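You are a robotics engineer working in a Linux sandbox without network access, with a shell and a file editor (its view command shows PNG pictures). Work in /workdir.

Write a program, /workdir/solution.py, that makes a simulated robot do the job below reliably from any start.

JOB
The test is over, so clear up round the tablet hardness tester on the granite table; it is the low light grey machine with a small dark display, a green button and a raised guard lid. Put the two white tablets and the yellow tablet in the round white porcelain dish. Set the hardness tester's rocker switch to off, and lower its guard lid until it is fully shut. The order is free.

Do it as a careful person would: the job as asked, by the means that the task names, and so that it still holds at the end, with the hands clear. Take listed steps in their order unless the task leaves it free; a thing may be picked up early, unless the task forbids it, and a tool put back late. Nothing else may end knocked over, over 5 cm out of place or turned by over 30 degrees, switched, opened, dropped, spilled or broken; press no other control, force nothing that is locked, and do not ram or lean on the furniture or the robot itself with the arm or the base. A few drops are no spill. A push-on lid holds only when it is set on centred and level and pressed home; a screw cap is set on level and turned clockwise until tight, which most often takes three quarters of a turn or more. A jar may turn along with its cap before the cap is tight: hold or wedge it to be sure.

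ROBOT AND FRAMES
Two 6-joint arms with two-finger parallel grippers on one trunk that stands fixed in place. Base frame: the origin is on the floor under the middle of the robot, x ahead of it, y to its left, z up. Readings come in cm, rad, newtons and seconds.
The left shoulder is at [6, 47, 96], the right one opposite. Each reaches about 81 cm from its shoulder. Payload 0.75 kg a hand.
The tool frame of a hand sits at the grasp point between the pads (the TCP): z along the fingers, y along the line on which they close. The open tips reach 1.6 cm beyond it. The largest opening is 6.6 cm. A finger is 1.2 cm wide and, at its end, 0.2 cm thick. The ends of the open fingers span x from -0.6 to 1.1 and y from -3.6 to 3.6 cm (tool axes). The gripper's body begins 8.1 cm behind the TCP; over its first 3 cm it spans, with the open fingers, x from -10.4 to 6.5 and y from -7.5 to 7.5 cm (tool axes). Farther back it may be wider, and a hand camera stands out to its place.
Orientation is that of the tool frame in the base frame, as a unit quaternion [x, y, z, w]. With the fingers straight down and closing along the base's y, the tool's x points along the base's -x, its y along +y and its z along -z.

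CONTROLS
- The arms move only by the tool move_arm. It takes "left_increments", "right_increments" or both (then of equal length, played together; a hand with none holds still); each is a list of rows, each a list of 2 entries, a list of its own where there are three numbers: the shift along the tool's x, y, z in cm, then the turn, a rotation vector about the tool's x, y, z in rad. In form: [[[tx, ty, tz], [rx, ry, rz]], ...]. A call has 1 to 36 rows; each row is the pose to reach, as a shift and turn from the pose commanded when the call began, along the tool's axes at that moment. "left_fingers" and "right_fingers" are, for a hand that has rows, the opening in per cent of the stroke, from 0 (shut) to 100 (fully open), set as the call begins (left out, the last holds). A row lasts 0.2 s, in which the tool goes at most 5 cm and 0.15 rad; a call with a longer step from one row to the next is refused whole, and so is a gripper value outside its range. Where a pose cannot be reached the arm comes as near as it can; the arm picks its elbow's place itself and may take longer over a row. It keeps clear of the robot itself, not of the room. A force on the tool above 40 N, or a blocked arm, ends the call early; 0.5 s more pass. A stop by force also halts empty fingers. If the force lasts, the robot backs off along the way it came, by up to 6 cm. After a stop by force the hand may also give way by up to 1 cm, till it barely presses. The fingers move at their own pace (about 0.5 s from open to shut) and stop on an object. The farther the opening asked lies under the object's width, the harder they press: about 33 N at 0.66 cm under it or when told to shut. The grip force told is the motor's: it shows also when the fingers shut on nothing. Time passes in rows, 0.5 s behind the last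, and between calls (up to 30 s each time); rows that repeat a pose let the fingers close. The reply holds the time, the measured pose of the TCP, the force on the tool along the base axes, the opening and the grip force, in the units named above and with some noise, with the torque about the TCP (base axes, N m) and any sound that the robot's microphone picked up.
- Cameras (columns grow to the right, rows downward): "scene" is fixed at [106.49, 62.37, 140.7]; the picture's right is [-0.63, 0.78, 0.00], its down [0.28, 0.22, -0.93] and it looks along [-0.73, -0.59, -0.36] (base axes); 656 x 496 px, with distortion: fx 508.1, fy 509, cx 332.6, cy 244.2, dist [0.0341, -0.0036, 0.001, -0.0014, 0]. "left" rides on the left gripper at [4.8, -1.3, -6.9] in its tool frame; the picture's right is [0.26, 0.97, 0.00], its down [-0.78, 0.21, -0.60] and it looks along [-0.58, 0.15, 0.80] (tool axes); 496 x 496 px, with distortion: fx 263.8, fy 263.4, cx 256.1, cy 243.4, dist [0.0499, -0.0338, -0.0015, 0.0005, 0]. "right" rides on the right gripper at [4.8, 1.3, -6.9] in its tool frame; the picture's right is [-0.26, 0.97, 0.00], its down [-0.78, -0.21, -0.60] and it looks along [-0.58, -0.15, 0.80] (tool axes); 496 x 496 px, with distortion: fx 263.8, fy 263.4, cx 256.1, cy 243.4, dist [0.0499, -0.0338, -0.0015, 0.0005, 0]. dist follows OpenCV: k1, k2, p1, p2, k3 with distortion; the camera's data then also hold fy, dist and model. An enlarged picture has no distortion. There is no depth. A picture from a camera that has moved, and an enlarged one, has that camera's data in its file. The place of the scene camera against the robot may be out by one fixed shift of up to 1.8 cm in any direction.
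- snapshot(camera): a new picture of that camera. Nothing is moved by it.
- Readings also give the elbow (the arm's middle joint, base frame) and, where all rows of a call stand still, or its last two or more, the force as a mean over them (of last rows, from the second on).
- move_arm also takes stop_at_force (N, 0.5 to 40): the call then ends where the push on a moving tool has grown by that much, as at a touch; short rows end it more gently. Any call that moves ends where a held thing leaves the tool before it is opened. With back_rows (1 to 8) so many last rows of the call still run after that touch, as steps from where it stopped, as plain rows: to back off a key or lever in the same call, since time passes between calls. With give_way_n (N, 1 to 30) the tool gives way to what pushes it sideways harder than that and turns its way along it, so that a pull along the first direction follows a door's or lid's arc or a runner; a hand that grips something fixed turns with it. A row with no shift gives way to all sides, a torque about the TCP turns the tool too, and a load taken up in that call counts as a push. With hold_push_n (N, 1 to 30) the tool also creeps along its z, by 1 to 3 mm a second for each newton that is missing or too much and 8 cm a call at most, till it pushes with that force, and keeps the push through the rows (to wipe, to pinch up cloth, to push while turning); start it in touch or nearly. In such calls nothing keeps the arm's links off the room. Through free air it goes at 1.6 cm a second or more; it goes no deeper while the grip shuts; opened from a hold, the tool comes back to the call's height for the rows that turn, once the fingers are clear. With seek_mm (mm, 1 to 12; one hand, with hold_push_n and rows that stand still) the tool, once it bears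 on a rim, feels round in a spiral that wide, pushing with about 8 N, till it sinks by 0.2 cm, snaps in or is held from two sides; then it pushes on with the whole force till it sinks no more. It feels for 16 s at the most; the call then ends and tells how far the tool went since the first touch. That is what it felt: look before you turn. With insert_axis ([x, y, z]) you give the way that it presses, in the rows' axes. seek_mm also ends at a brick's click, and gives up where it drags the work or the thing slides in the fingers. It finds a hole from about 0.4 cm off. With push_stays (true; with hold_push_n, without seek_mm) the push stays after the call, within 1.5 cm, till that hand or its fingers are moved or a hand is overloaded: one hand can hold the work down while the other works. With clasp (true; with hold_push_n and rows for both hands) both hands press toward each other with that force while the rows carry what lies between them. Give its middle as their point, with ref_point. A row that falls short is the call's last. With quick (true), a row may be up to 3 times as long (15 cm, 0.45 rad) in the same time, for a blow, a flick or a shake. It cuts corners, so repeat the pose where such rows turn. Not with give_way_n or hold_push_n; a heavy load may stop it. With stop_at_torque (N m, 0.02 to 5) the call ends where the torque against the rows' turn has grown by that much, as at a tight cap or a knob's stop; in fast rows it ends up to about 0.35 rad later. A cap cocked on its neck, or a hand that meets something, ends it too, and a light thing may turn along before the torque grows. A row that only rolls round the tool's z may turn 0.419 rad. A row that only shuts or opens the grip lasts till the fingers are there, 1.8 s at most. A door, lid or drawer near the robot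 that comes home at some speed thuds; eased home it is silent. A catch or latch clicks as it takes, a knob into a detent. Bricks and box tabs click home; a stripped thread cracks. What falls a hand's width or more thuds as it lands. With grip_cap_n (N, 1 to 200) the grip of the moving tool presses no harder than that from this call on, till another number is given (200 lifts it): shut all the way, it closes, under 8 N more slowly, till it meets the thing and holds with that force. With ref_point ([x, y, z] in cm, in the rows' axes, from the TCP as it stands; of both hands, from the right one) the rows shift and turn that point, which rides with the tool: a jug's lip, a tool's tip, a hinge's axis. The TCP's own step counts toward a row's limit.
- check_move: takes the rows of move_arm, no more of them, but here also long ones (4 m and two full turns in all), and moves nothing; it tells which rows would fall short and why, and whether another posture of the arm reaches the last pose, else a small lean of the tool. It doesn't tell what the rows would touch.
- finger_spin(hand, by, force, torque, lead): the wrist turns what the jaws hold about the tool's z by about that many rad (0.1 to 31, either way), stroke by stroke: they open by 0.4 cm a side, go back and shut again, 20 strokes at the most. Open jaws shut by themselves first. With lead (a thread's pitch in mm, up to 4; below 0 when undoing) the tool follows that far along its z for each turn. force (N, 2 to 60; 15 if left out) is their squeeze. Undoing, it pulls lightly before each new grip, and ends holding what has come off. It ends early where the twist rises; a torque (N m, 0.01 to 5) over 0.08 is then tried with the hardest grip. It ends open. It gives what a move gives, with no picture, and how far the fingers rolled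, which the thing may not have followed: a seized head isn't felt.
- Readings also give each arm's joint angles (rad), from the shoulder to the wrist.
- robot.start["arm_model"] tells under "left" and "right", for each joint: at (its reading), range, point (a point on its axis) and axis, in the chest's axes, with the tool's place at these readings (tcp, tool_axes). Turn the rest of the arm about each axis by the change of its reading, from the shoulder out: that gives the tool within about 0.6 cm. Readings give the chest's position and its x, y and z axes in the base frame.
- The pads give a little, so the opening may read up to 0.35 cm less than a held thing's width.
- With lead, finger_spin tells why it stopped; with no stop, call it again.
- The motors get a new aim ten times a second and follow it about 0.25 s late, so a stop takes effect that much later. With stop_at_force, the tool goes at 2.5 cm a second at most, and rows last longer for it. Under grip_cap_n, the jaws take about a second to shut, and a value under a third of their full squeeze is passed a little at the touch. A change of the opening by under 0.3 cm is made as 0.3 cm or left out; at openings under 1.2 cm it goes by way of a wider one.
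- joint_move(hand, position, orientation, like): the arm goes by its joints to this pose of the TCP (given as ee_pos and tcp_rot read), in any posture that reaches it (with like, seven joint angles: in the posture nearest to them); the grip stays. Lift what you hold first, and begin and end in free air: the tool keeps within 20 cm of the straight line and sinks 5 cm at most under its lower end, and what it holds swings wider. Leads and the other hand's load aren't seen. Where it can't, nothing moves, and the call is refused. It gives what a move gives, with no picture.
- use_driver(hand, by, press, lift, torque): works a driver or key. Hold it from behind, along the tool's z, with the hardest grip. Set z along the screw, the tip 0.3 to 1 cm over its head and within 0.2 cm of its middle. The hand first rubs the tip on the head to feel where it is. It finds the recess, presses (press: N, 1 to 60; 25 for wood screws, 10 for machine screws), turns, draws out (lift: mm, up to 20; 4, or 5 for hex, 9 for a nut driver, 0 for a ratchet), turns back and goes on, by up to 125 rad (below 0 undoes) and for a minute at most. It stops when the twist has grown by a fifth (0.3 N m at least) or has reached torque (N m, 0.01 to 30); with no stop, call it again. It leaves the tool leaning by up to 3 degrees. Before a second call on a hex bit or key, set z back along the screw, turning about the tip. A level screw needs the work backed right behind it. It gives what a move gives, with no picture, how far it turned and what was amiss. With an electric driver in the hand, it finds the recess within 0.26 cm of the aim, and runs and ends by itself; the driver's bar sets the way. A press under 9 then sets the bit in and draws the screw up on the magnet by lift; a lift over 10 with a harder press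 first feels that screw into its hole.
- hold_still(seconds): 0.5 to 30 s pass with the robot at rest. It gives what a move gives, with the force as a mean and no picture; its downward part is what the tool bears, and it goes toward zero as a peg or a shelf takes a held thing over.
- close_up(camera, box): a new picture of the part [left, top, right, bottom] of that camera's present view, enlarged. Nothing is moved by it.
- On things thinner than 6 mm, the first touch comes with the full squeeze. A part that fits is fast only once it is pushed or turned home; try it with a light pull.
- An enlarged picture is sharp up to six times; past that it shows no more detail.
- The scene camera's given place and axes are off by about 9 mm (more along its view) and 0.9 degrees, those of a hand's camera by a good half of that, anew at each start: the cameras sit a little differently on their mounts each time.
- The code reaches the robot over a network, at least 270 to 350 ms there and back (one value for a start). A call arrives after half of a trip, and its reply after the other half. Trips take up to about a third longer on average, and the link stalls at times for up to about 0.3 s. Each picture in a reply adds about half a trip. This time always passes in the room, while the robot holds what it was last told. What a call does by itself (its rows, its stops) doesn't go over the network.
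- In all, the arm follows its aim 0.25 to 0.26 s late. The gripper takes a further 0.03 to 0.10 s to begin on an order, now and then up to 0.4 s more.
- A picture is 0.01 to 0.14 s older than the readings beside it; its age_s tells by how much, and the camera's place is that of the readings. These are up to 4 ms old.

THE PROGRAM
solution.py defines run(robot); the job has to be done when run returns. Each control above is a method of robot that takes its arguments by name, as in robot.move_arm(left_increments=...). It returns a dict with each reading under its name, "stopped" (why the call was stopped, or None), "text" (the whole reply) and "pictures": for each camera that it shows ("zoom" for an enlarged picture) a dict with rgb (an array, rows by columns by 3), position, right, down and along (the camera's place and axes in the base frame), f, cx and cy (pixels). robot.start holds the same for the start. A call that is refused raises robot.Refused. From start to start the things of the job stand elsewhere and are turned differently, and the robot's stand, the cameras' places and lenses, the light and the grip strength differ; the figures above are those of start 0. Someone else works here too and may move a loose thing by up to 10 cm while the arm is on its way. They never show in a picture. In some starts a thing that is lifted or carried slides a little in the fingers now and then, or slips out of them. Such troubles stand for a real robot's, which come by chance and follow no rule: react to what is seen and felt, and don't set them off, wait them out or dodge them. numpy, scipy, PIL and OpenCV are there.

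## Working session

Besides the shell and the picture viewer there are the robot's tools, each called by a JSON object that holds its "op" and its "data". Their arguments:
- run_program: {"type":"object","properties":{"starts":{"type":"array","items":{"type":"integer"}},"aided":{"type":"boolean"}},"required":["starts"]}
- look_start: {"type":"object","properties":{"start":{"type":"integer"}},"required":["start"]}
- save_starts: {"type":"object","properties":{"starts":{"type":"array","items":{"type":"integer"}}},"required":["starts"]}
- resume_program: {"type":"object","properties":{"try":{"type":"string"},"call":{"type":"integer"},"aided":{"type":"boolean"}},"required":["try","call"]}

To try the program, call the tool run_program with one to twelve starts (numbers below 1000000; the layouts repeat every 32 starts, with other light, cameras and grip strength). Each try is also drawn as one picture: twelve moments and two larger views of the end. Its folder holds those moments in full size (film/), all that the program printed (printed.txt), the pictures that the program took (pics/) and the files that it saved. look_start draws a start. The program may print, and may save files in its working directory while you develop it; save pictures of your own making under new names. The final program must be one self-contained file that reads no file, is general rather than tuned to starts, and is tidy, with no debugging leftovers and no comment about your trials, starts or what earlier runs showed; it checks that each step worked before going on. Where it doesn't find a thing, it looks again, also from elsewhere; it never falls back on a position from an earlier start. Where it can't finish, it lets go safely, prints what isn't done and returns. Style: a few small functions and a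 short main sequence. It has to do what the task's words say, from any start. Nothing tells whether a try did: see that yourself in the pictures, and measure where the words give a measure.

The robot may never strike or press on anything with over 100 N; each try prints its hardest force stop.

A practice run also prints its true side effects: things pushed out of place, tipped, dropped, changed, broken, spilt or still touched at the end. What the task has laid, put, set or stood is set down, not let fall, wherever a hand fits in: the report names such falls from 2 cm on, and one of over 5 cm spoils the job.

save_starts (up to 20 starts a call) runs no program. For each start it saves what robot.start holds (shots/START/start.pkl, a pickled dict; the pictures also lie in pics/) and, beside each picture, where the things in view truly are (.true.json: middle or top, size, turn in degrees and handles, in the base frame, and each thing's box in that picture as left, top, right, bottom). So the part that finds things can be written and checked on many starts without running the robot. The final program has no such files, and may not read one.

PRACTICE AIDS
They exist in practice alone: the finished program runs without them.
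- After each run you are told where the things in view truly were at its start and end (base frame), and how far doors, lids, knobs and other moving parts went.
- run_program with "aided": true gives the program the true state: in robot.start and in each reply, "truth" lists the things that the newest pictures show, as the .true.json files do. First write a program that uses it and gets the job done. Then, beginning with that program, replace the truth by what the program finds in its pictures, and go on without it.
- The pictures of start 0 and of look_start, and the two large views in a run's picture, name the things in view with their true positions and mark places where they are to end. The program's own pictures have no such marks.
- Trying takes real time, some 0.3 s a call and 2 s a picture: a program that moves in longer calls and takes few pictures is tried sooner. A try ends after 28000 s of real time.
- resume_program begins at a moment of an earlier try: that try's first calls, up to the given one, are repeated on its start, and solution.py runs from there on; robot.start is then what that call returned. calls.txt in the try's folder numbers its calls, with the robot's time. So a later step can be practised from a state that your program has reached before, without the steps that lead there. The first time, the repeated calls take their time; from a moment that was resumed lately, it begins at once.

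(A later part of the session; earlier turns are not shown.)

{"op": "run_program", "data": {"starts": [111,112,113,114,115,116,127,136,500013,700030,300002,900021]}}

```text
start 111: the program ran to its end; ended at 176 s after 95 calls; force stops 0; side effects: none; picture: runs/021_start111/film.png
truly, at the start (base frame, cm): tablet middle [53.2, 41.9, 87.3], turned -156.0 degrees; evaporating dish middle [48.0, 23.6, 88.6], turned -91.0 degrees; tablet middle [60.0, 41.7, 87.3], turned -165.0 degrees; tablet middle [49.8, 51.6, 87.3], turned -155.0 degrees; hardness tester power switch middle [47.6, -15.0, 93.0], turned to 7.0 degrees (shut -7.0, open 7.0); hardness tester guard lid middle [59.4, -3.9, 107.1], turned to 59.7 degrees (shut 0.0, open 100.0)
truly, at the end (base frame, cm): tablet middle [47.8, 25.0, 87.7], turned -176.0 degrees; evaporating dish middle [47.8, 23.8, 88.6], turned -89.0 degrees; tablet middle [48.7, 23.4, 87.7], turned 171.0 degrees; tablet middle [46.9, 23.5, 87.7], turned 167.0 degrees; hardness tester power switch middle [47.6, -15.0, 93.0], turned to -7.0 degrees (shut -7.0, open 7.0); hardness tester guard lid middle [55.4, -3.9, 99.8], turned to -0.0 degrees (shut 0.0, open 100.0)
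truly, parts that move: hardness tester power switch turns from -7 (shut) to 7 (open) degrees: 7 at the start, -7 to 7 on the way, -7 at the end; hardness tester guard lid turns from 0 (shut) to 100 (open) degrees: 59.7 at the start, -0 to 59.7 on the way, -0 at the end; hardness tester jaw slides from 0 (shut) to 40 (open) mm: 0 at the start, 0 to 0 on the way, 0 at the end; hardness tester test button slides from 0 (shut) to 2 (open) mm: -0 at the start, -0 to -0 on the way, -0 at the end; sieve shaker power switch turns from -7 (shut) to 7 (open) degrees: -7 at the start, -7 to -7 on the way, -7 at the end; centrifuge speed knob turns from 0 (shut) to 210 (open) degrees: 0 at the start, 0 to 0 on the way, 0 at the end; blue pedestal top drawer slides from 0 (shut) to 400 (open) mm: 0 at the start, 0 to 0 on the way, 0 at the end; blue pedestal second drawer slides from 0 (shut) to 400 (open) mm: 0 at the start, 0 to 0 on the way, 0 at the end
Done.

start 112: the program ran to its end; ended at 181 s after 99 calls; force stops 0; side effects: none; picture: runs/021_start112/film.png
truly, at the start (base frame, cm): tablet middle [49.0, 25.5, 87.3], turned 159.0 degrees; evaporating dish middle [57.0, 17.5, 88.6], turned -128.0 degrees; tablet middle [60.5, 39.4, 87.3], turned 114.0 degrees; tablet middle [59.3, 46.1, 87.3], turned 87.0 degrees; hardness tester power switch middle [47.6, -15.0, 93.0], turned to 7.0 degrees (shut -7.0, open 7.0); hardness tester guard lid middle [59.4, -3.9, 107.1], turned to 59.7 degrees (shut 0.0, open 100.0)
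truly, at the end (base frame, cm): tablet middle [56.8, 18.8, 87.7], turned 155.0 degrees; evaporating dish middle [56.9, 17.7, 88.6], turned -131.0 degrees; tablet middle [57.7, 17.3, 87.7], turned 79.0 degrees; tablet middle [56.0, 17.4, 88.0], turned 55.0 degrees; hardness tester power switch middle [47.6, -15.0, 93.0], turned to -7.0 degrees (shut -7.0, open 7.0); hardness tester guard lid middle [55.4, -3.9, 99.8], turned to -0.0 degrees (shut 0.0, open 100.0)
truly, parts that move: hardness tester power switch turns from -7 (shut) to 7 (open) degrees: 7 at the start, -7 to 7 on the way, -7 at the end; hardness tester guard lid turns from 0 (shut) to 100 (open) degrees: 59.7 at the start, -0 to 59.7 on the way, -0 at the end; hardness tester test button slides from 0 (shut) to 2 (open) mm: -0 at the start, -0 to -0 on the way, -0 at the end; hardness tester jaw slides from 0 (shut) to 40 (open) mm: 0 at the start, 0 to 0 on the way, 0 at the end; tapped density tester ten taps button slides from 0 (shut) to 2 (open) mm: -0 at the start, -0 to -0 on the way, -0 at the end; tapped density tester long run button slides from 0 (shut) to 2 (open) mm: -0 at the start, -0 to -0 on the way, -0 at the end; tapped density tester on button slides from 0 (shut) to 2 (open) mm: -0 at the start, -0 to -0 on the way, -0 at the end; sieve shaker power switch turns from -7 (shut) to 7 (open) degrees: -7 at the start, -7 to -7 on the way, -7 at the end
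Done.

start 113: the program ran to its end; ended at 193 s after 103 calls; force stops 0; side effects: none; picture: runs/021_start113/film.png
truly, at the start (base frame, cm): tablet middle [49.9, 43.8, 87.3], turned -69.0 degrees; evaporating dish middle [63.7, 23.6, 88.6], turned 107.0 degrees; tablet middle [50.9, 32.9, 87.3], turned -38.0 degrees; tablet middle [45.0, 30.8, 87.3], turned -124.0 degrees; hardness tester power switch middle [47.6, -15.0, 93.0], turned to 7.0 degrees (shut -7.0, open 7.0); hardness tester guard lid middle [59.4, -3.9, 107.1], turned to 59.7 degrees (shut 0.0, open 100.0)
truly, at the end (base frame, cm): tablet middle [62.7, 23.1, 87.7], turned -88.0 degrees; evaporating dish middle [63.6, 23.6, 88.6], turned 107.0 degrees; tablet middle [64.6, 23.3, 87.7], turned -42.0 degrees; tablet middle [63.5, 24.6, 87.7], turned -124.0 degrees; hardness tester power switch middle [47.6, -15.0, 93.0], turned to -7.0 degrees (shut -7.0, open 7.0); hardness tester guard lid middle [55.4, -3.9, 99.8], turned to -0.0 degrees (shut 0.0, open 100.0)
truly, parts that move: hardness tester power switch turns from -7 (shut) to 7 (open) degrees: 7 at the start, -7 to 7 on the way, -7 at the end; hardness tester guard lid turns from 0 (shut) to 100 (open) degrees: 59.7 at the start, -0 to 59.7 on the way, -0 at the end; hardness tester test button slides from 0 (shut) to 2 (open) mm: -0 at the start, -0 to -0 on the way, -0 at the end; hardness tester jaw slides from 0 (shut) to 40 (open) mm: 0 at the start, 0 to 0 on the way, 0 at the end; tapped density tester ten taps button slides from 0 (shut) to 2 (open) mm: -0 at the start, -0 to -0 on the way, -0 at the end; centrifuge speed knob turns from 0 (shut) to 210 (open) degrees: 0 at the start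, 0 to 0 on the way, 0 at the end; sieve shaker power switch turns from -7 (shut) to 7 (open) degrees: -7 at the start, -7 to -7 on the way, -7 at the end; sieve shaker timer knob turns from 0 (shut) to 240 (open) degrees: 0 at the start, 0 to 0 on the way, 0 at the end
Done.

start 114: the program ran to its end; ended at 173 s after 93 calls; force stops 0; side effects: none; picture: runs/021_start114/film.png
truly, at the start (base frame, cm): tablet middle [54.5, 39.3, 87.3], turned 16.0 degrees; evaporating dish middle [57.5, 17.4, 88.6], turned 37.0 degrees; tablet middle [59.7, 30.2, 87.3], turned 9.0 degrees; tablet middle [65.4, 42.7, 87.3], turned -23.0 degrees; hardness tester power switch middle [52.6, -20.0, 93.0], turned to 7.0 degrees (shut -7.0, open 7.0); hardness tester guard lid middle [64.4, -8.9, 107.1], turned to 59.7 degrees (shut 0.0, open 100.0)
truly, at the end (base frame, cm): tablet middle [57.5, 18.9, 87.7], turned -9.0 degrees; evaporating dish middle [57.3, 17.8, 88.6], turned 36.0 degrees; tablet middle [58.1, 17.2, 87.7], turned -5.0 degrees; tablet middle [56.5, 17.2, 87.7], turned -46.0 degrees; hardness tester power switch middle [52.6, -20.0, 93.0], turned to -7.0 degrees (shut -7.0, open 7.0); hardness tester guard lid middle [60.4, -8.9, 99.8], turned to -0.0 degrees (shut 0.0, open 100.0)
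truly, parts that move: hardness tester power switch turns from -7 (shut) to 7 (open) degrees: 7 at the start, -7 to 7 on the way, -7 at the end; hardness tester guard lid turns from 0 (shut) to 100 (open) degrees: 59.7 at the start, -0 to 59.7 on the way, -0 at the end; hardness tester jaw slides from 0 (shut) to 40 (open) mm: 0 at the start, 0 to 0 on the way, 0 at the end; hardness tester test button slides from 0 (shut) to 2 (open) mm: -0 at the start, -0 to -0 on the way, -0 at the end; sieve shaker power switch turns from -7 (shut) to 7 (open) degrees: -7 at the start, -7 to -7 on the way, -7 at the end; centrifuge speed knob turns from 0 (shut) to 210 (open) degrees: 0 at the start, 0 to 0 on the way, 0 at the end; blue pedestal top drawer slides from 0 (shut) to 400 (open) mm: 0 at the start, 0 to 0 on the way, 0 at the end; blue pedestal second drawer slides from 0 (shut) to 400 (open) mm: 0 at the start, 0 to 0 on the way, 0 at the end
Done.

start 115: the program ran to its end; ended at 171 s after 91 calls; force stops 0; side effects: none; picture: runs/021_start115/film.png
truly, at the start (base frame, cm): tablet middle [58.7, 26.9, 87.3], turned -60.0 degrees; evaporating dish middle [48.3, 23.2, 88.6], turned -56.0 degrees; tablet middle [59.3, 31.1, 87.3], turned 63.0 degrees; tablet middle [46.7, 35.9, 87.3], turned -89.0 degrees; hardness tester power switch middle [47.6, -15.0, 93.0], turned to 7.0 degrees (shut -7.0, open 7.0); hardness tester guard lid middle [59.4, -3.9, 107.1], turned to 59.7 degrees (shut 0.0, open 100.0)
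truly, at the end (base frame, cm): tablet middle [49.1, 22.7, 87.7], turned -78.0 degrees; evaporating dish middle [48.3, 23.2, 88.6], turned -56.0 degrees; tablet middle [48.2, 24.2, 87.7], turned 42.0 degrees; tablet middle [47.5, 22.6, 87.7], turned -103.0 degrees; hardness tester power switch middle [47.6, -15.0, 93.0], turned to -7.0 degrees (shut -7.0, open 7.0); hardness tester guard lid middle [55.4, -3.9, 99.8], turned to -0.0 degrees (shut 0.0, open 100.0)
truly, parts that move: hardness tester power switch turns from -7 (shut) to 7 (open) degrees: 7 at the start, -7 to 7 on the way, -7 at the end; hardness tester guard lid turns from 0 (shut) to 100 (open) degrees: 59.7 at the start, -0 to 59.7 on the way, -0 at the end; hardness tester test button slides from 0 (shut) to 2 (open) mm: -0 at the start, -0 to -0 on the way, -0 at the end; hardness tester jaw slides from 0 (shut) to 40 (open) mm: 0 at the start, 0 to 0 on the way, 0 at the end; sieve shaker timer knob turns from 0 (shut) to 240 (open) degrees: 0 at the start, 0 to 0 on the way, 0 at the end; blue pedestal top drawer slides from 0 (shut) to 400 (open) mm: 0 at the start, 0 to 0 on the way, 0 at the end
Done.

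start 116: the program ran to its end; ended at 200 s after 105 calls; force stops 0; side effects: none; picture: runs/021_start116/film.png
truly, at the start (base frame, cm): tablet middle [61.3, 38.2, 87.3], turned 61.0 degrees; evaporating dish middle [63.0, 17.5, 88.6], turned -103.0 degrees; tablet middle [68.6, 31.4, 87.3], turned -51.0 degrees; tablet middle [59.6, 31.1, 87.3], turned -22.0 degrees; hardness tester power switch middle [47.6, -15.0, 93.0], turned to 7.0 degrees (shut -7.0, open 7.0); hardness tester guard lid middle [59.4, -3.9, 107.1], turned to 59.7 degrees (shut 0.0, open 100.0)
truly, at the end (base frame, cm): tablet middle [63.9, 17.3, 87.7], turned 32.0 degrees; evaporating dish middle [63.2, 17.6, 88.6], turned -100.0 degrees; tablet middle [62.2, 17.3, 87.7], turned -66.0 degrees; tablet middle [63.1, 18.7, 88.0], turned -42.0 degrees; hardness tester guard lid middle [55.4, -3.9, 99.8], turned to -0.0 degrees (shut 0.0, open 100.0)
truly, parts that move: hardness tester power switch turns from -7 (shut) to 7 (open) degrees: 7 at the start, -7 to 7 on the way, -7 at the end; hardness tester guard lid turns from 0 (shut) to 100 (open) degrees: 59.7 at the start, -0 to 59.7 on the way, -0 at the end; hardness tester test button slides from 0 (shut) to 2 (open) mm: -0 at the start, -0 to -0 on the way, -0 at the end; hardness tester jaw slides from 0 (shut) to 40 (open) mm: 0 at the start, 0 to 0 on the way, 0 at the end; sieve shaker power switch turns from -7 (shut) to 7 (open) degrees: -7 at the start, -7 to -7 on the way, -7 at the end; blue pedestal top drawer slides from 0 (shut) to 400 (open) mm: 0 at the start, 0 to 0 on the way, 0 at the end; centrifuge speed knob turns from 0 (shut) to 210 (open) degrees: 0 at the start, 0 to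 0 on the way, 0 at the end; sieve shaker timer knob turns from 0 (shut) to 240 (open) degrees: 0 at the start, 0 to 0 on the way, 0 at the end
Done.

start 127: the program ran to its end; ended at 182 s after 97 calls; force stops 0; side effects: none; picture: runs/021_start127/film.png
truly, at the start (base frame, cm): tablet middle [58.6, 19.1, 87.3], turned 53.0 degrees; evaporating dish middle [59.8, 10.4, 88.6], turned -107.0 degrees; tablet middle [68.3, 24.8, 87.3], turned -76.0 degrees; tablet middle [62.7, 30.3, 87.3], turned 78.0 degrees; hardness tester power switch middle [52.6, -30.0, 93.0], turned to 7.0 degrees (shut -7.0, open 7.0); hardness tester guard lid middle [64.4, -18.9, 107.1], turned to 59.7 degrees (shut 0.0, open 100.0); hardness tester test button middle [52.5, -25.5, 92.8], slid to -0.0 (shut 0.0, open 0.2); hardness tester jaw middle [62.0, -21.8, 96.8], slid to 0.0 (shut 0.0, open 4.0)
truly, at the end (base frame, cm): tablet middle [60.2, 9.7, 87.7], turned 35.0 degrees; evaporating dish middle [59.5, 10.4, 88.6], turned -113.0 degrees; tablet middle [59.6, 11.3, 87.7], turned -115.0 degrees; tablet middle [58.5, 10.1, 87.7], turned 50.0 degrees; hardness tester power switch middle [52.6, -30.0, 93.0], turned to -7.0 degrees (shut -7.0, open 7.0); hardness tester guard lid middle [60.4, -18.9, 99.8], turned to -0.0 degrees (shut 0.0, open 100.0); hardness tester test button middle [52.5, -25.5, 92.8], slid to -0.0 (shut 0.0, open 0.2); hardness tester jaw middle [62.0, -21.8, 96.8], slid to 0.0 (shut 0.0, open 4.0)
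truly, parts that move: hardness tester power switch turns from -7 (shut) to 7 (open) degrees: 7 at the start, -7 to 7 on the way, -7 at the end; hardness tester guard lid turns from 0 (shut) to 100 (open) degrees: 59.7 at the start, -0 to 59.7 on the way, -0 at the end; hardness tester test button slides from 0 (shut) to 2 (open) mm: -0 at the start, -0 to -0 on the way, -0 at the end; hardness tester jaw slides from 0 (shut) to 40 (open) mm: 0 at the start, 0 to 0 on the way, 0 at the end; centrifuge speed knob turns from 0 (shut) to 210 (open) degrees: 0 at the start, 0 to 0 on the way, 0 at the end; sieve shaker timer knob turns from 0 (shut) to 240 (open) degrees: 0 at the start, 0 to 0 on the way, 0 at the end; sieve shaker power switch turns from -7 (shut) to 7 (open) degrees: -7 at the start, -7 to -7 on the way, -7 at the end; blue pedestal top drawer slides from 0 (shut) to 400 (open) mm: 0 at the start, 0 to 0 on the way, 0 at the end
Done.

start 136: the program ran to its end; ended at 188 s after 99 calls; force stops 0; side effects: none; picture: runs/021_start136/film.png
truly, at the start (base frame, cm): tablet middle [52.9, 32.8, 87.3], turned -19.0 degrees; evaporating dish middle [55.3, 15.1, 88.6], turned -47.0 degrees; tablet middle [47.5, 37.9, 87.3], turned -30.0 degrees; tablet middle [56.4, 44.8, 87.3], turned -113.0 degrees; hardness tester power switch middle [47.6, -15.0, 93.0], turned to 7.0 degrees (shut -7.0, open 7.0); hardness tester guard lid middle [59.4, -3.9, 107.1], turned to 59.7 degrees (shut 0.0, open 100.0)
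truly, at the end (base frame, cm): tablet middle [56.0, 14.8, 87.7], turned -29.0 degrees; evaporating dish middle [55.1, 15.0, 88.6], turned -48.0 degrees; tablet middle [55.3, 16.2, 87.7], turned -45.0 degrees; tablet middle [54.3, 14.7, 87.7], turned -139.0 degrees; hardness tester power switch middle [47.6, -15.0, 93.0], turned to -7.0 degrees (shut -7.0, open 7.0); hardness tester guard lid middle [55.4, -3.9, 99.8], turned to -0.0 degrees (shut 0.0, open 100.0)
truly, parts that move: hardness tester power switch turns from -7 (shut) to 7 (open) degrees: 7 at the start, -7 to 7 on the way, -7 at the end; hardness tester guard lid turns from 0 (shut) to 100 (open) degrees: 59.7 at the start, -0 to 59.7 on the way, -0 at the end; hardness tester test button slides from 0 (shut) to 2 (open) mm: -0 at the start, -0 to -0 on the way, -0 at the end; hardness tester jaw slides from 0 (shut) to 40 (open) mm: 0 at the start, 0 to 0 on the way, 0 at the end; centrifuge speed knob turns from 0 (shut) to 210 (open) degrees: 0 at the start, 0 to 0 on the way, 0 at the end; sieve shaker power switch turns from -7 (shut) to 7 (open) degrees: -7 at the start, -7 to -7 on the way, -7 at the end; sieve shaker timer knob turns from 0 (shut) to 240 (open) degrees: 0 at the start, 0 to 0 on the way, 0 at the end; sieve shaker amplitude knob turns from 0 (shut) to 180 (open) degrees: 0 at the start, 0 to 0 on the way, 0 at the end
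Done.

start 500013: the program ran to its end; ended at 174 s after 93 calls; force stops 0; side effects: none; picture: runs/021_start500013/film.png
truly, at the start (base frame, cm): tablet middle [61.3, 25.4, 87.3], turned 128.0 degrees; evaporating dish middle [50.2, 20.9, 88.6], turned 138.0 degrees; tablet middle [63.1, 20.5, 87.3], turned -146.0 degrees; tablet middle [51.6, 42.6, 87.3], turned -26.0 degrees; hardness tester power switch middle [47.6, -15.0, 93.0], turned to 7.0 degrees (shut -7.0, open 7.0); hardness tester guard lid middle [59.4, -3.9, 107.1], turned to 59.7 degrees (shut 0.0, open 100.0)
truly, at the end (base frame, cm): tablet middle [50.5, 20.4, 87.7], turned 103.0 degrees; evaporating dish middle [49.8, 20.7, 88.6], turned 142.0 degrees; tablet middle [49.3, 21.6, 87.7], turned -168.0 degrees; tablet middle [48.7, 20.3, 88.0], turned -46.0 degrees; hardness tester power switch middle [47.6, -15.0, 93.0], turned to -7.0 degrees (shut -7.0, open 7.0); hardness tester guard lid middle [55.4, -3.9, 99.8], turned to -0.0 degrees (shut 0.0, open 100.0)
truly, parts that move: hardness tester power switch turns from -7 (shut) to 7 (open) degrees: 7 at the start, -7 to 7 on the way, -7 at the end; hardness tester guard lid turns from 0 (shut) to 100 (open) degrees: 59.7 at the start, -0 to 59.7 on the way, -0 at the end; hardness tester test button slides from 0 (shut) to 2 (open) mm: -0 at the start, -0 to -0 on the way, -0 at the end; hardness tester jaw slides from 0 (shut) to 40 (open) mm: 0 at the start, 0 to 0 on the way, 0 at the end; centrifuge speed knob turns from 0 (shut) to 210 (open) degrees: 0 at the start, 0 to 0 on the way, 0 at the end; sieve shaker timer knob turns from 0 (shut) to 240 (open) degrees: 0 at the start, 0 to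 0 on the way, 0 at the end; sieve shaker amplitude knob turns from 0 (shut) to 180 (open) degrees: 0 at the start, 0 to 0 on the way, 0 at the end; blue pedestal top drawer slides from 0 (shut) to 400 (open) mm: 0 at the start, 0 to 0 on the way, 0 at the end
Done.

start 700030: the program ran to its end; ended at 179 s after 95 calls; force stops 0; side effects: none; picture: runs/021_start700030/film.png
truly, at the start (base frame, cm): tablet middle [61.8, 15.7, 87.3], turned -65.0 degrees; evaporating dish middle [55.4, 2.6, 88.6], turned -150.0 degrees; tablet middle [61.1, 21.2, 87.3], turned 103.0 degrees; tablet middle [59.3, 28.3, 87.3], turned -12.0 degrees; hardness tester power switch middle [52.6, -30.0, 93.0], turned to 7.0 degrees (shut -7.0, open 7.0); hardness tester guard lid middle [64.4, -18.9, 107.1], turned to 59.7 degrees (shut 0.0, open 100.0); hardness tester test button middle [52.5, -25.5, 92.8], slid to -0.0 (shut 0.0, open 0.2); hardness tester jaw middle [62.0, -21.8, 96.8], slid to 0.0 (shut 0.0, open 4.0)
truly, at the end (base frame, cm): tablet middle [55.8, 2.0, 87.7], turned -80.0 degrees; evaporating dish middle [55.1, 2.7, 88.6], turned -151.0 degrees; tablet middle [55.2, 3.7, 87.7], turned 88.0 degrees; tablet middle [54.2, 2.1, 87.7], turned -36.0 degrees; hardness tester power switch middle [52.6, -30.0, 93.0], turned to -7.0 degrees (shut -7.0, open 7.0); hardness tester guard lid middle [60.4, -18.9, 99.8], turned to -0.0 degrees (shut 0.0, open 100.0); hardness tester test button middle [52.5, -25.5, 92.8], slid to -0.0 (shut 0.0, open 0.2); hardness tester jaw middle [62.0, -21.8, 96.8], slid to 0.0 (shut 0.0, open 4.0)
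truly, parts that move: hardness tester power switch turns from -7 (shut) to 7 (open) degrees: 7 at the start, -7 to 7 on the way, -7 at the end; hardness tester guard lid turns from 0 (shut) to 100 (open) degrees: 59.7 at the start, -0 to 59.7 on the way, -0 at the end; hardness tester test button slides from 0 (shut) to 2 (open) mm: -0 at the start, -0 to -0 on the way, -0 at the end; hardness tester jaw slides from 0 (shut) to 40 (open) mm: 0 at the start, 0 to 0 on the way, 0 at the end; centrifuge speed knob turns from 0 (shut) to 210 (open) degrees: 0 at the start, 0 to 0 on the way, 0 at the end; sieve shaker timer knob turns from 0 (shut) to 240 (open) degrees: 0 at the start, 0 to 0 on the way, 0 at the end; sieve shaker power switch turns from -7 (shut) to 7 (open) degrees: -7 at the start, -7 to -7 on the way, -7 at the end; blue pedestal top drawer slides from 0 (shut) to 400 (open) mm: 0 at the start, 0 to 0 on the way, 0 at the end
Done.

start 300002: the program ran to its end; ended at 185 s after 95 calls; force stops 0; side effects: none; picture: runs/021_start300002/film.png
truly, at the start (base frame, cm): tablet middle [60.6, 36.4, 87.3], turned 128.0 degrees; evaporating dish middle [49.1, 19.5, 88.6], turned 40.0 degrees; tablet middle [68.0, 32.9, 87.3], turned 112.0 degrees; tablet middle [58.1, 46.5, 87.3], turned 116.0 degrees; hardness tester power switch middle [47.6, -15.0, 93.0], turned to 7.0 degrees (shut -7.0, open 7.0); hardness tester guard lid middle [59.4, -3.9, 107.1], turned to 59.7 degrees (shut 0.0, open 100.0)
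truly, at the end (base frame, cm): tablet middle [49.7, 19.0, 87.7], turned 98.0 degrees; evaporating dish middle [49.1, 19.5, 88.6], turned 39.0 degrees; tablet middle [48.4, 20.3, 87.7], turned 88.0 degrees; tablet middle [48.1, 18.9, 88.0], turned 73.0 degrees; hardness tester power switch middle [47.6, -15.0, 93.0], turned to -7.0 degrees (shut -7.0, open 7.0); hardness tester guard lid middle [55.4, -3.9, 99.8], turned to -0.0 degrees (shut 0.0, open 100.0)
truly, parts that move: hardness tester power switch turns from -7 (shut) to 7 (open) degrees: 7 at the start, -7 to 7 on the way, -7 at the end; hardness tester guard lid turns from 0 (shut) to 100 (open) degrees: 59.7 at the start, -0 to 59.7 on the way, -0 at the end; hardness tester test button slides from 0 (shut) to 2 (open) mm: -0 at the start, -0 to -0 on the way, -0 at the end; hardness tester jaw slides from 0 (shut) to 40 (open) mm: 0 at the start, 0 to 0 on the way, 0 at the end; tapped density tester ten taps button slides from 0 (shut) to 2 (open) mm: -0 at the start, -0 to -0 on the way, -0 at the end; centrifuge speed knob turns from 0 (shut) to 210 (open) degrees: 0 at the start, 0 to 0 on the way, 0 at the end; sieve shaker power switch turns from -7 (shut) to 7 (open) degrees: -7 at the start, -7 to -7 on the way, -7 at the end; sieve shaker timer knob turns from 0 (shut) to 240 (open) degrees: 0 at the start, 0 to 0 on the way, 0 at the end
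Done.

start 900021: the program ran to its end; ended at 189 s after 99 calls; force stops 0; side effects: none; picture: runs/021_start900021/film.png
truly, at the start (base frame, cm): tablet middle [56.9, 28.2, 87.3], turned -144.0 degrees; evaporating dish middle [51.6, 13.5, 88.6], turned -177.0 degrees; tablet middle [58.1, 46.8, 87.3], turned 59.0 degrees; tablet middle [51.8, 31.1, 87.3], turned 9.0 degrees; hardness tester power switch middle [47.6, -15.0, 93.0], turned to 7.0 degrees (shut -7.0, open 7.0); hardness tester guard lid middle [59.4, -3.9, 107.1], turned to 59.7 degrees (shut 0.0, open 100.0)
truly, at the end (base frame, cm): tablet middle [51.5, 12.7, 87.7], turned 158.0 degrees; evaporating dish middle [51.2, 13.5, 88.6], turned -178.0 degrees; tablet middle [50.3, 13.9, 87.7], turned -9.0 degrees; tablet middle [51.8, 14.3, 87.7], turned -38.0 degrees; hardness tester power switch middle [47.6, -15.0, 93.0], turned to -7.0 degrees (shut -7.0, open 7.0); hardness tester guard lid middle [55.4, -3.9, 99.8], turned to -0.0 degrees (shut 0.0, open 100.0)
truly, parts that move: hardness tester power switch turns from -7 (shut) to 7 (open) degrees: 7 at the start, -7 to 7 on the way, -7 at the end; hardness tester guard lid turns from 0 (shut) to 100 (open) degrees: 59.7 at the start, -0 to 59.7 on the way, -0 at the end; hardness tester test button slides from 0 (shut) to 2 (open) mm: -0 at the start, -0 to -0 on the way, -0 at the end; hardness tester jaw slides from 0 (shut) to 40 (open) mm: 0 at the start, 0 to 0 on the way, 0 at the end; tapped density tester ten taps button slides from 0 (shut) to 2 (open) mm: -0 at the start, -0 to -0 on the way, -0 at the end; sieve shaker power switch turns from -7 (shut) to 7 (open) degrees: -7 at the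 start, -7 to -7 on the way, -7 at the end; centrifuge speed knob turns from 0 (shut) to 210 (open) degrees: 0 at the start, 0 to 0 on the way, 0 at the end; sieve shaker timer knob turns from 0 (shut) to 240 (open) degrees: 0 at the start, 0 to 0 on the way, 0 at the end
Done.
```

```bash
cd /workdir; head -c 600 runs/021_start116/calls.txt; echo; echo ----; sed -n 80,88p runs/019_start93/calls.txt | cut -c1-260; echo ----; for r in runs/020_* runs/021_*; do echo "$r joint_moves=$(grep -c joint_move $r/calls.txt) stops=$(grep -ci 'stop' $r/calls.txt) grips=$(grep -c grip_cap $r/calls.txt) closeups=$(grep -c close_up $r/calls.txt) $(cmp -s $r/solution.py solution.py && echo same)"; done; python3 - <<'E'
import glob
from PIL import Image,ImageDraw
rs=sorted(glob.glob('/workdir/runs/02[01]_*'))
M=Image.new('RGB',(6*220,4*220))
for i,r in enumerate(rs):
    f=sorted(glob.glob(r+'/pics/*zoom*.png'))[-1]
    im=Image.open(f).convert('RGB').resize((220,220)); ImageDraw.Draw(im).text((3,3),r.split('start')[1],fill=(255,255,0)); M.paste(im,(i%6*220,i//6*220))
M.save('/workdir/dev/m0.png')
E
```

```text
1 0.9 s joint_move
2 4.0 s move_arm
3 4.4 s snapshot
4 7.7 s move_arm
5 8.2 s snapshot
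6 11.4 s move_arm
7 11.8 s snapshot
8 14.8 s move_arm
9 15.1 s snapshot
10 17.6 s move_arm
11 17.9 s snapshot
12 21.0 s move_arm
13 21.4 s snapshot
14 25.1 s move_arm
15 27.2 s move_arm
16 28.9 s move_arm
17 31.0 s move_arm
18 32.8 s move_arm
19 34.8 s move_arm
20 37.0 s move_arm
21 39.0 s move_arm
22 42.3 s move_arm
23 45.3 s move_arm
24 47.0 s move_arm
25 49.1 s move_arm
26 51.4 s move_arm
27 53.8 s move_arm
28 56.0 s move_arm
29 58.1 s move_arm
30 60.0 s move_arm
31 62.1 s move_arm
32 64.2 s move_arm
33 6
----
80 143.3 s close_up
81 145.3 s move_arm
82 147.7 s move_arm
83 149.9 s move_arm
84 152.9 s move_arm
85 153.9 s joint_move
86 156.1 s move_arm
87 156.4 s close_up
88 157.0 s close_up
----
runs/020_start100 joint_moves=2 stops=0 grips=0 closeups=15 same
runs/020_start101 joint_moves=2 stops=0 grips=0 closeups=15 same
runs/020_start102 joint_moves=2 stops=0 grips=0 closeups=15 same
runs/020_start103 joint_moves=2 stops=0 grips=0 closeups=15 same
runs/020_start105 joint_moves=2 stops=0 grips=0 closeups=15 same
runs/020_start106 joint_moves=2 stops=0 grips=0 closeups=15 same
runs/020_start107 joint_moves=2 stops=0 grips=0 closeups=15 same
runs/020_start108 joint_moves=2 stops=0 grips=0 closeups=15 same
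runs/020_start110 joint_moves=2 stops=0 grips=0 closeups=15 same
runs/020_start96 joint_moves=2 stops=0 grips=0 closeups=15 same
runs/020_start97 joint_moves=2 stops=0 grips=0 closeups=15 same
runs/020_start99 joint_moves=2 stops=0 grips=0 closeups=15 same
runs/021_start111 joint_moves=2 stops=0 grips=0 closeups=15 same
runs/021_start112 joint_moves=2 stops=0 grips=0 closeups=15 same
runs/021_start113 joint_moves=2 stops=0 grips=0 closeups=15 same
runs/021_start114 joint_moves=2 stops=0 grips=0 closeups=15 same
runs/021_start115 joint_moves=2 stops=0 grips=0 closeups=15 same
runs/021_start116 joint_moves=2 stops=0 grips=0 closeups=15 same
runs/021_start127 joint_moves=2 stops=0 grips=0 closeups=15 same
runs/021_start136 joint_moves=2 stops=0 grips=0 closeups=15 same
runs/021_start300002 joint_moves=2 stops=0 grips=0 closeups=15 same
runs/021_start500013 joint_moves=2 stops=0 grips=0 closeups=15 same
runs/021_start700030 joint_moves=2 stops=0 grips=0 closeups=16 same
runs/021_start900021 joint_moves=2 stops=0 grips=0 closeups=15 same
```

View /workdir/dev/m0.png

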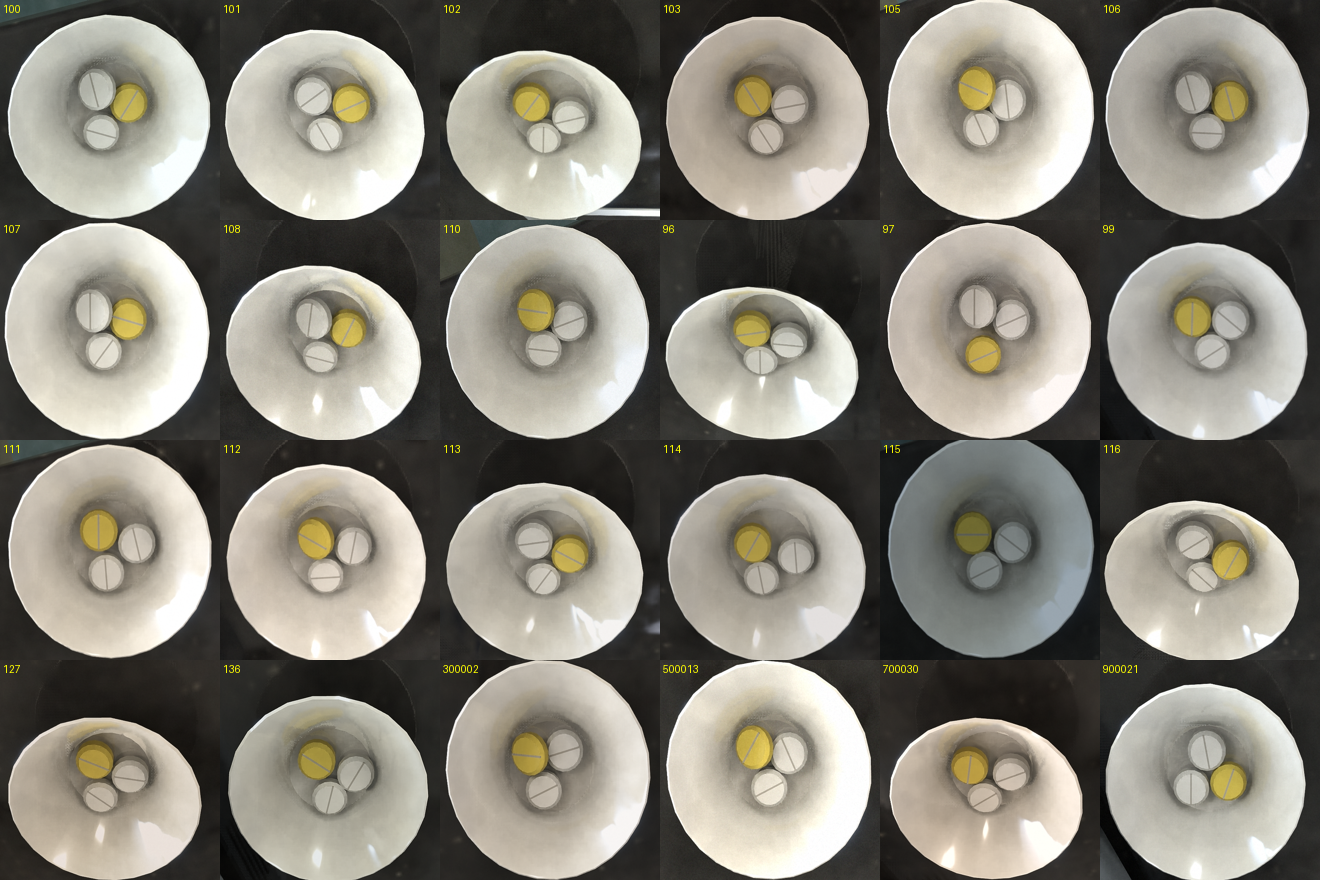

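View /workdir/runs/021_start116/film.png

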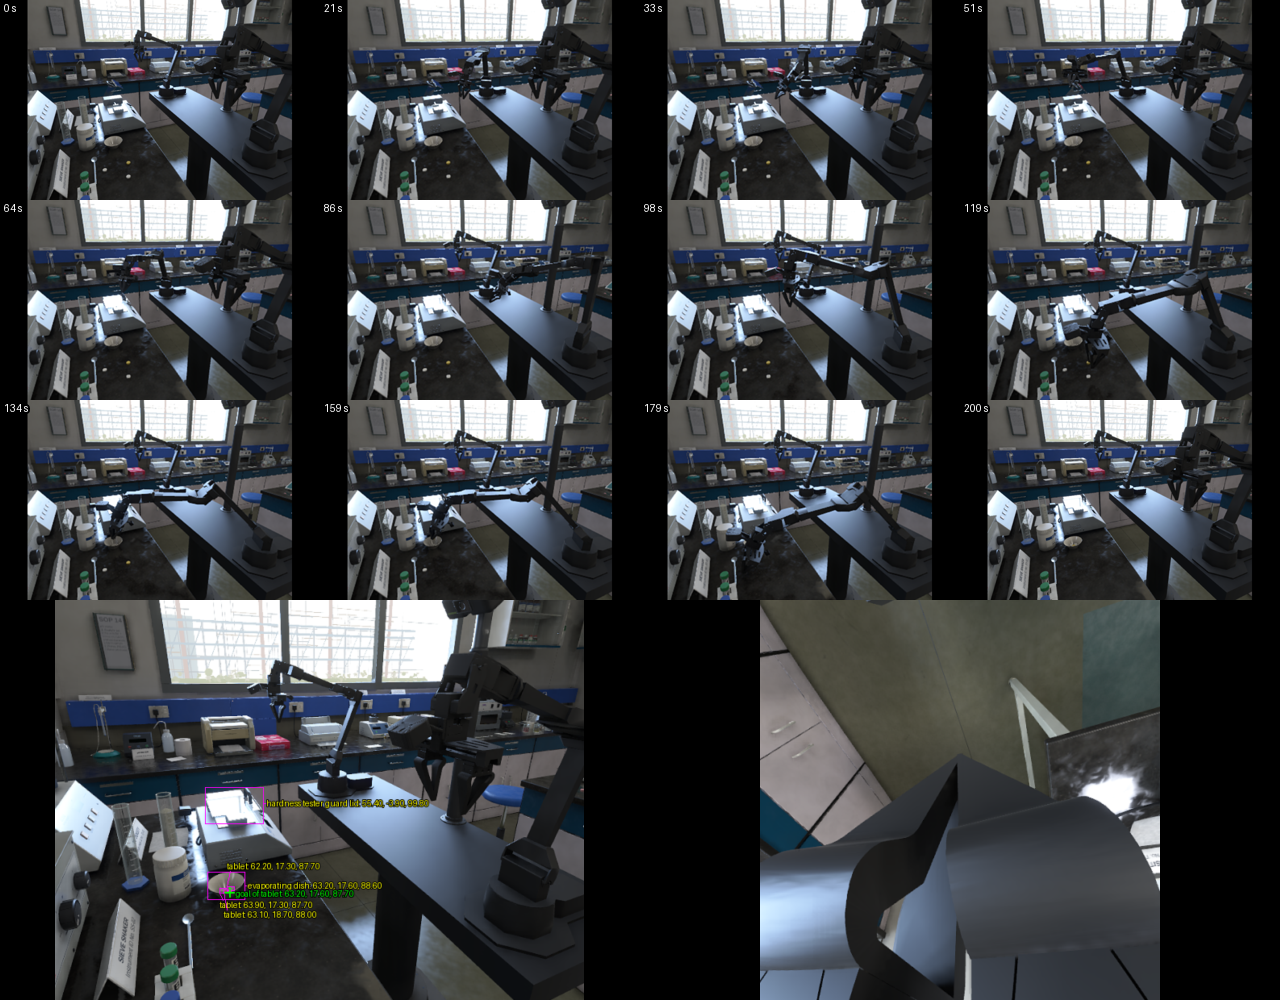

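```bash
cd /workdir; for r in runs/01[2-9]_*; do if grep -q "Not done" $r/printed.txt 2>/dev/null; then echo "== $r"; grep -h "Cannot\|Not done\|stopped\|set in" $r/printed.txt | cut -c1-170 | sort | uniq -c | head -5; fi; done; ls runs | cut -d_ -f1 | uniq -c | tr '\n' ' '; echo; tail -n 12 solution.py; grep -c "Spy\|pickle" solution.py
```

```text
== runs/013_start43
      1    #89 stopped in row 5 (left hand): the held thing left the tool; the commanded pose is now the measured one ['stopped in row 5 (left hand): the held thing left the tool
      1 2 tablets were set in the dish.
      1 Not done or not confirmed: tablets in the dish
== runs/013_start44
      1 Cannot shut lid: [ 68. -12. 108.] is out of the right arm's reach
      1 Not done or not confirmed: guard lid shut
== runs/013_start50
      1    #14 stopped in row 8 (right hand): the force on the tool passed its limit at 40 N (the readings are from after the stop); the commanded pose is now the measured one ['
      1 Cannot shut lid: [ 67. -13. 108.] is out of the right arm's reach
      1 Not done or not confirmed: guard lid shut
== runs/018_start77
      1 0 tablets were set in the dish.
      5 Cannot pick up: the hand cannot get to [51. 45. 87.]
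      2 Cannot pick up: the hand cannot get to [52. 45. 86.]
      1 Cannot pick up: the hand cannot get to [52. 45. 87.]
      8 Cannot pick up: the hand cannot get to [62. 28. 87.]
== runs/018_start94
      1 2 tablets were set in the dish.
      4 Cannot pick up: the hand cannot get to [60. 29. 87.]
      4 Cannot pick up: the hand cannot get to [62. 22. 87.]
      7 Cannot pick up: the hand cannot get to [63. 16. 87.]
      1 Cannot pick up: the hand cannot get to [63. 17. 87.]
      1 002       1 004       2 005       1 006       4 007       2 008       4 009       2 010       8 011       1 012      12 013      12 015       6 016      12 017      12 018      12 019      12 020      12 021 

def run(robot):
    left, right = Arm(robot, "left"), Arm(robot, "right")
    tester = attempt(find_tester, right)
    found = tester is not None
    done = {"switch off": found and attempt(switch_off, right, tester),
            "guard lid shut": found and attempt(shut_lid, right, tester),
            "right hand clear": attempt(withdraw, right),
            "tablets in the dish": found and attempt(clear_tablets, left, tester),
            "left hand clear": attempt(withdraw, left)}
    missing = [part for part, result in done.items() if not result]
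    print("Not done or not confirmed: " + ", ".join(missing) if missing else "Done.")
0
```

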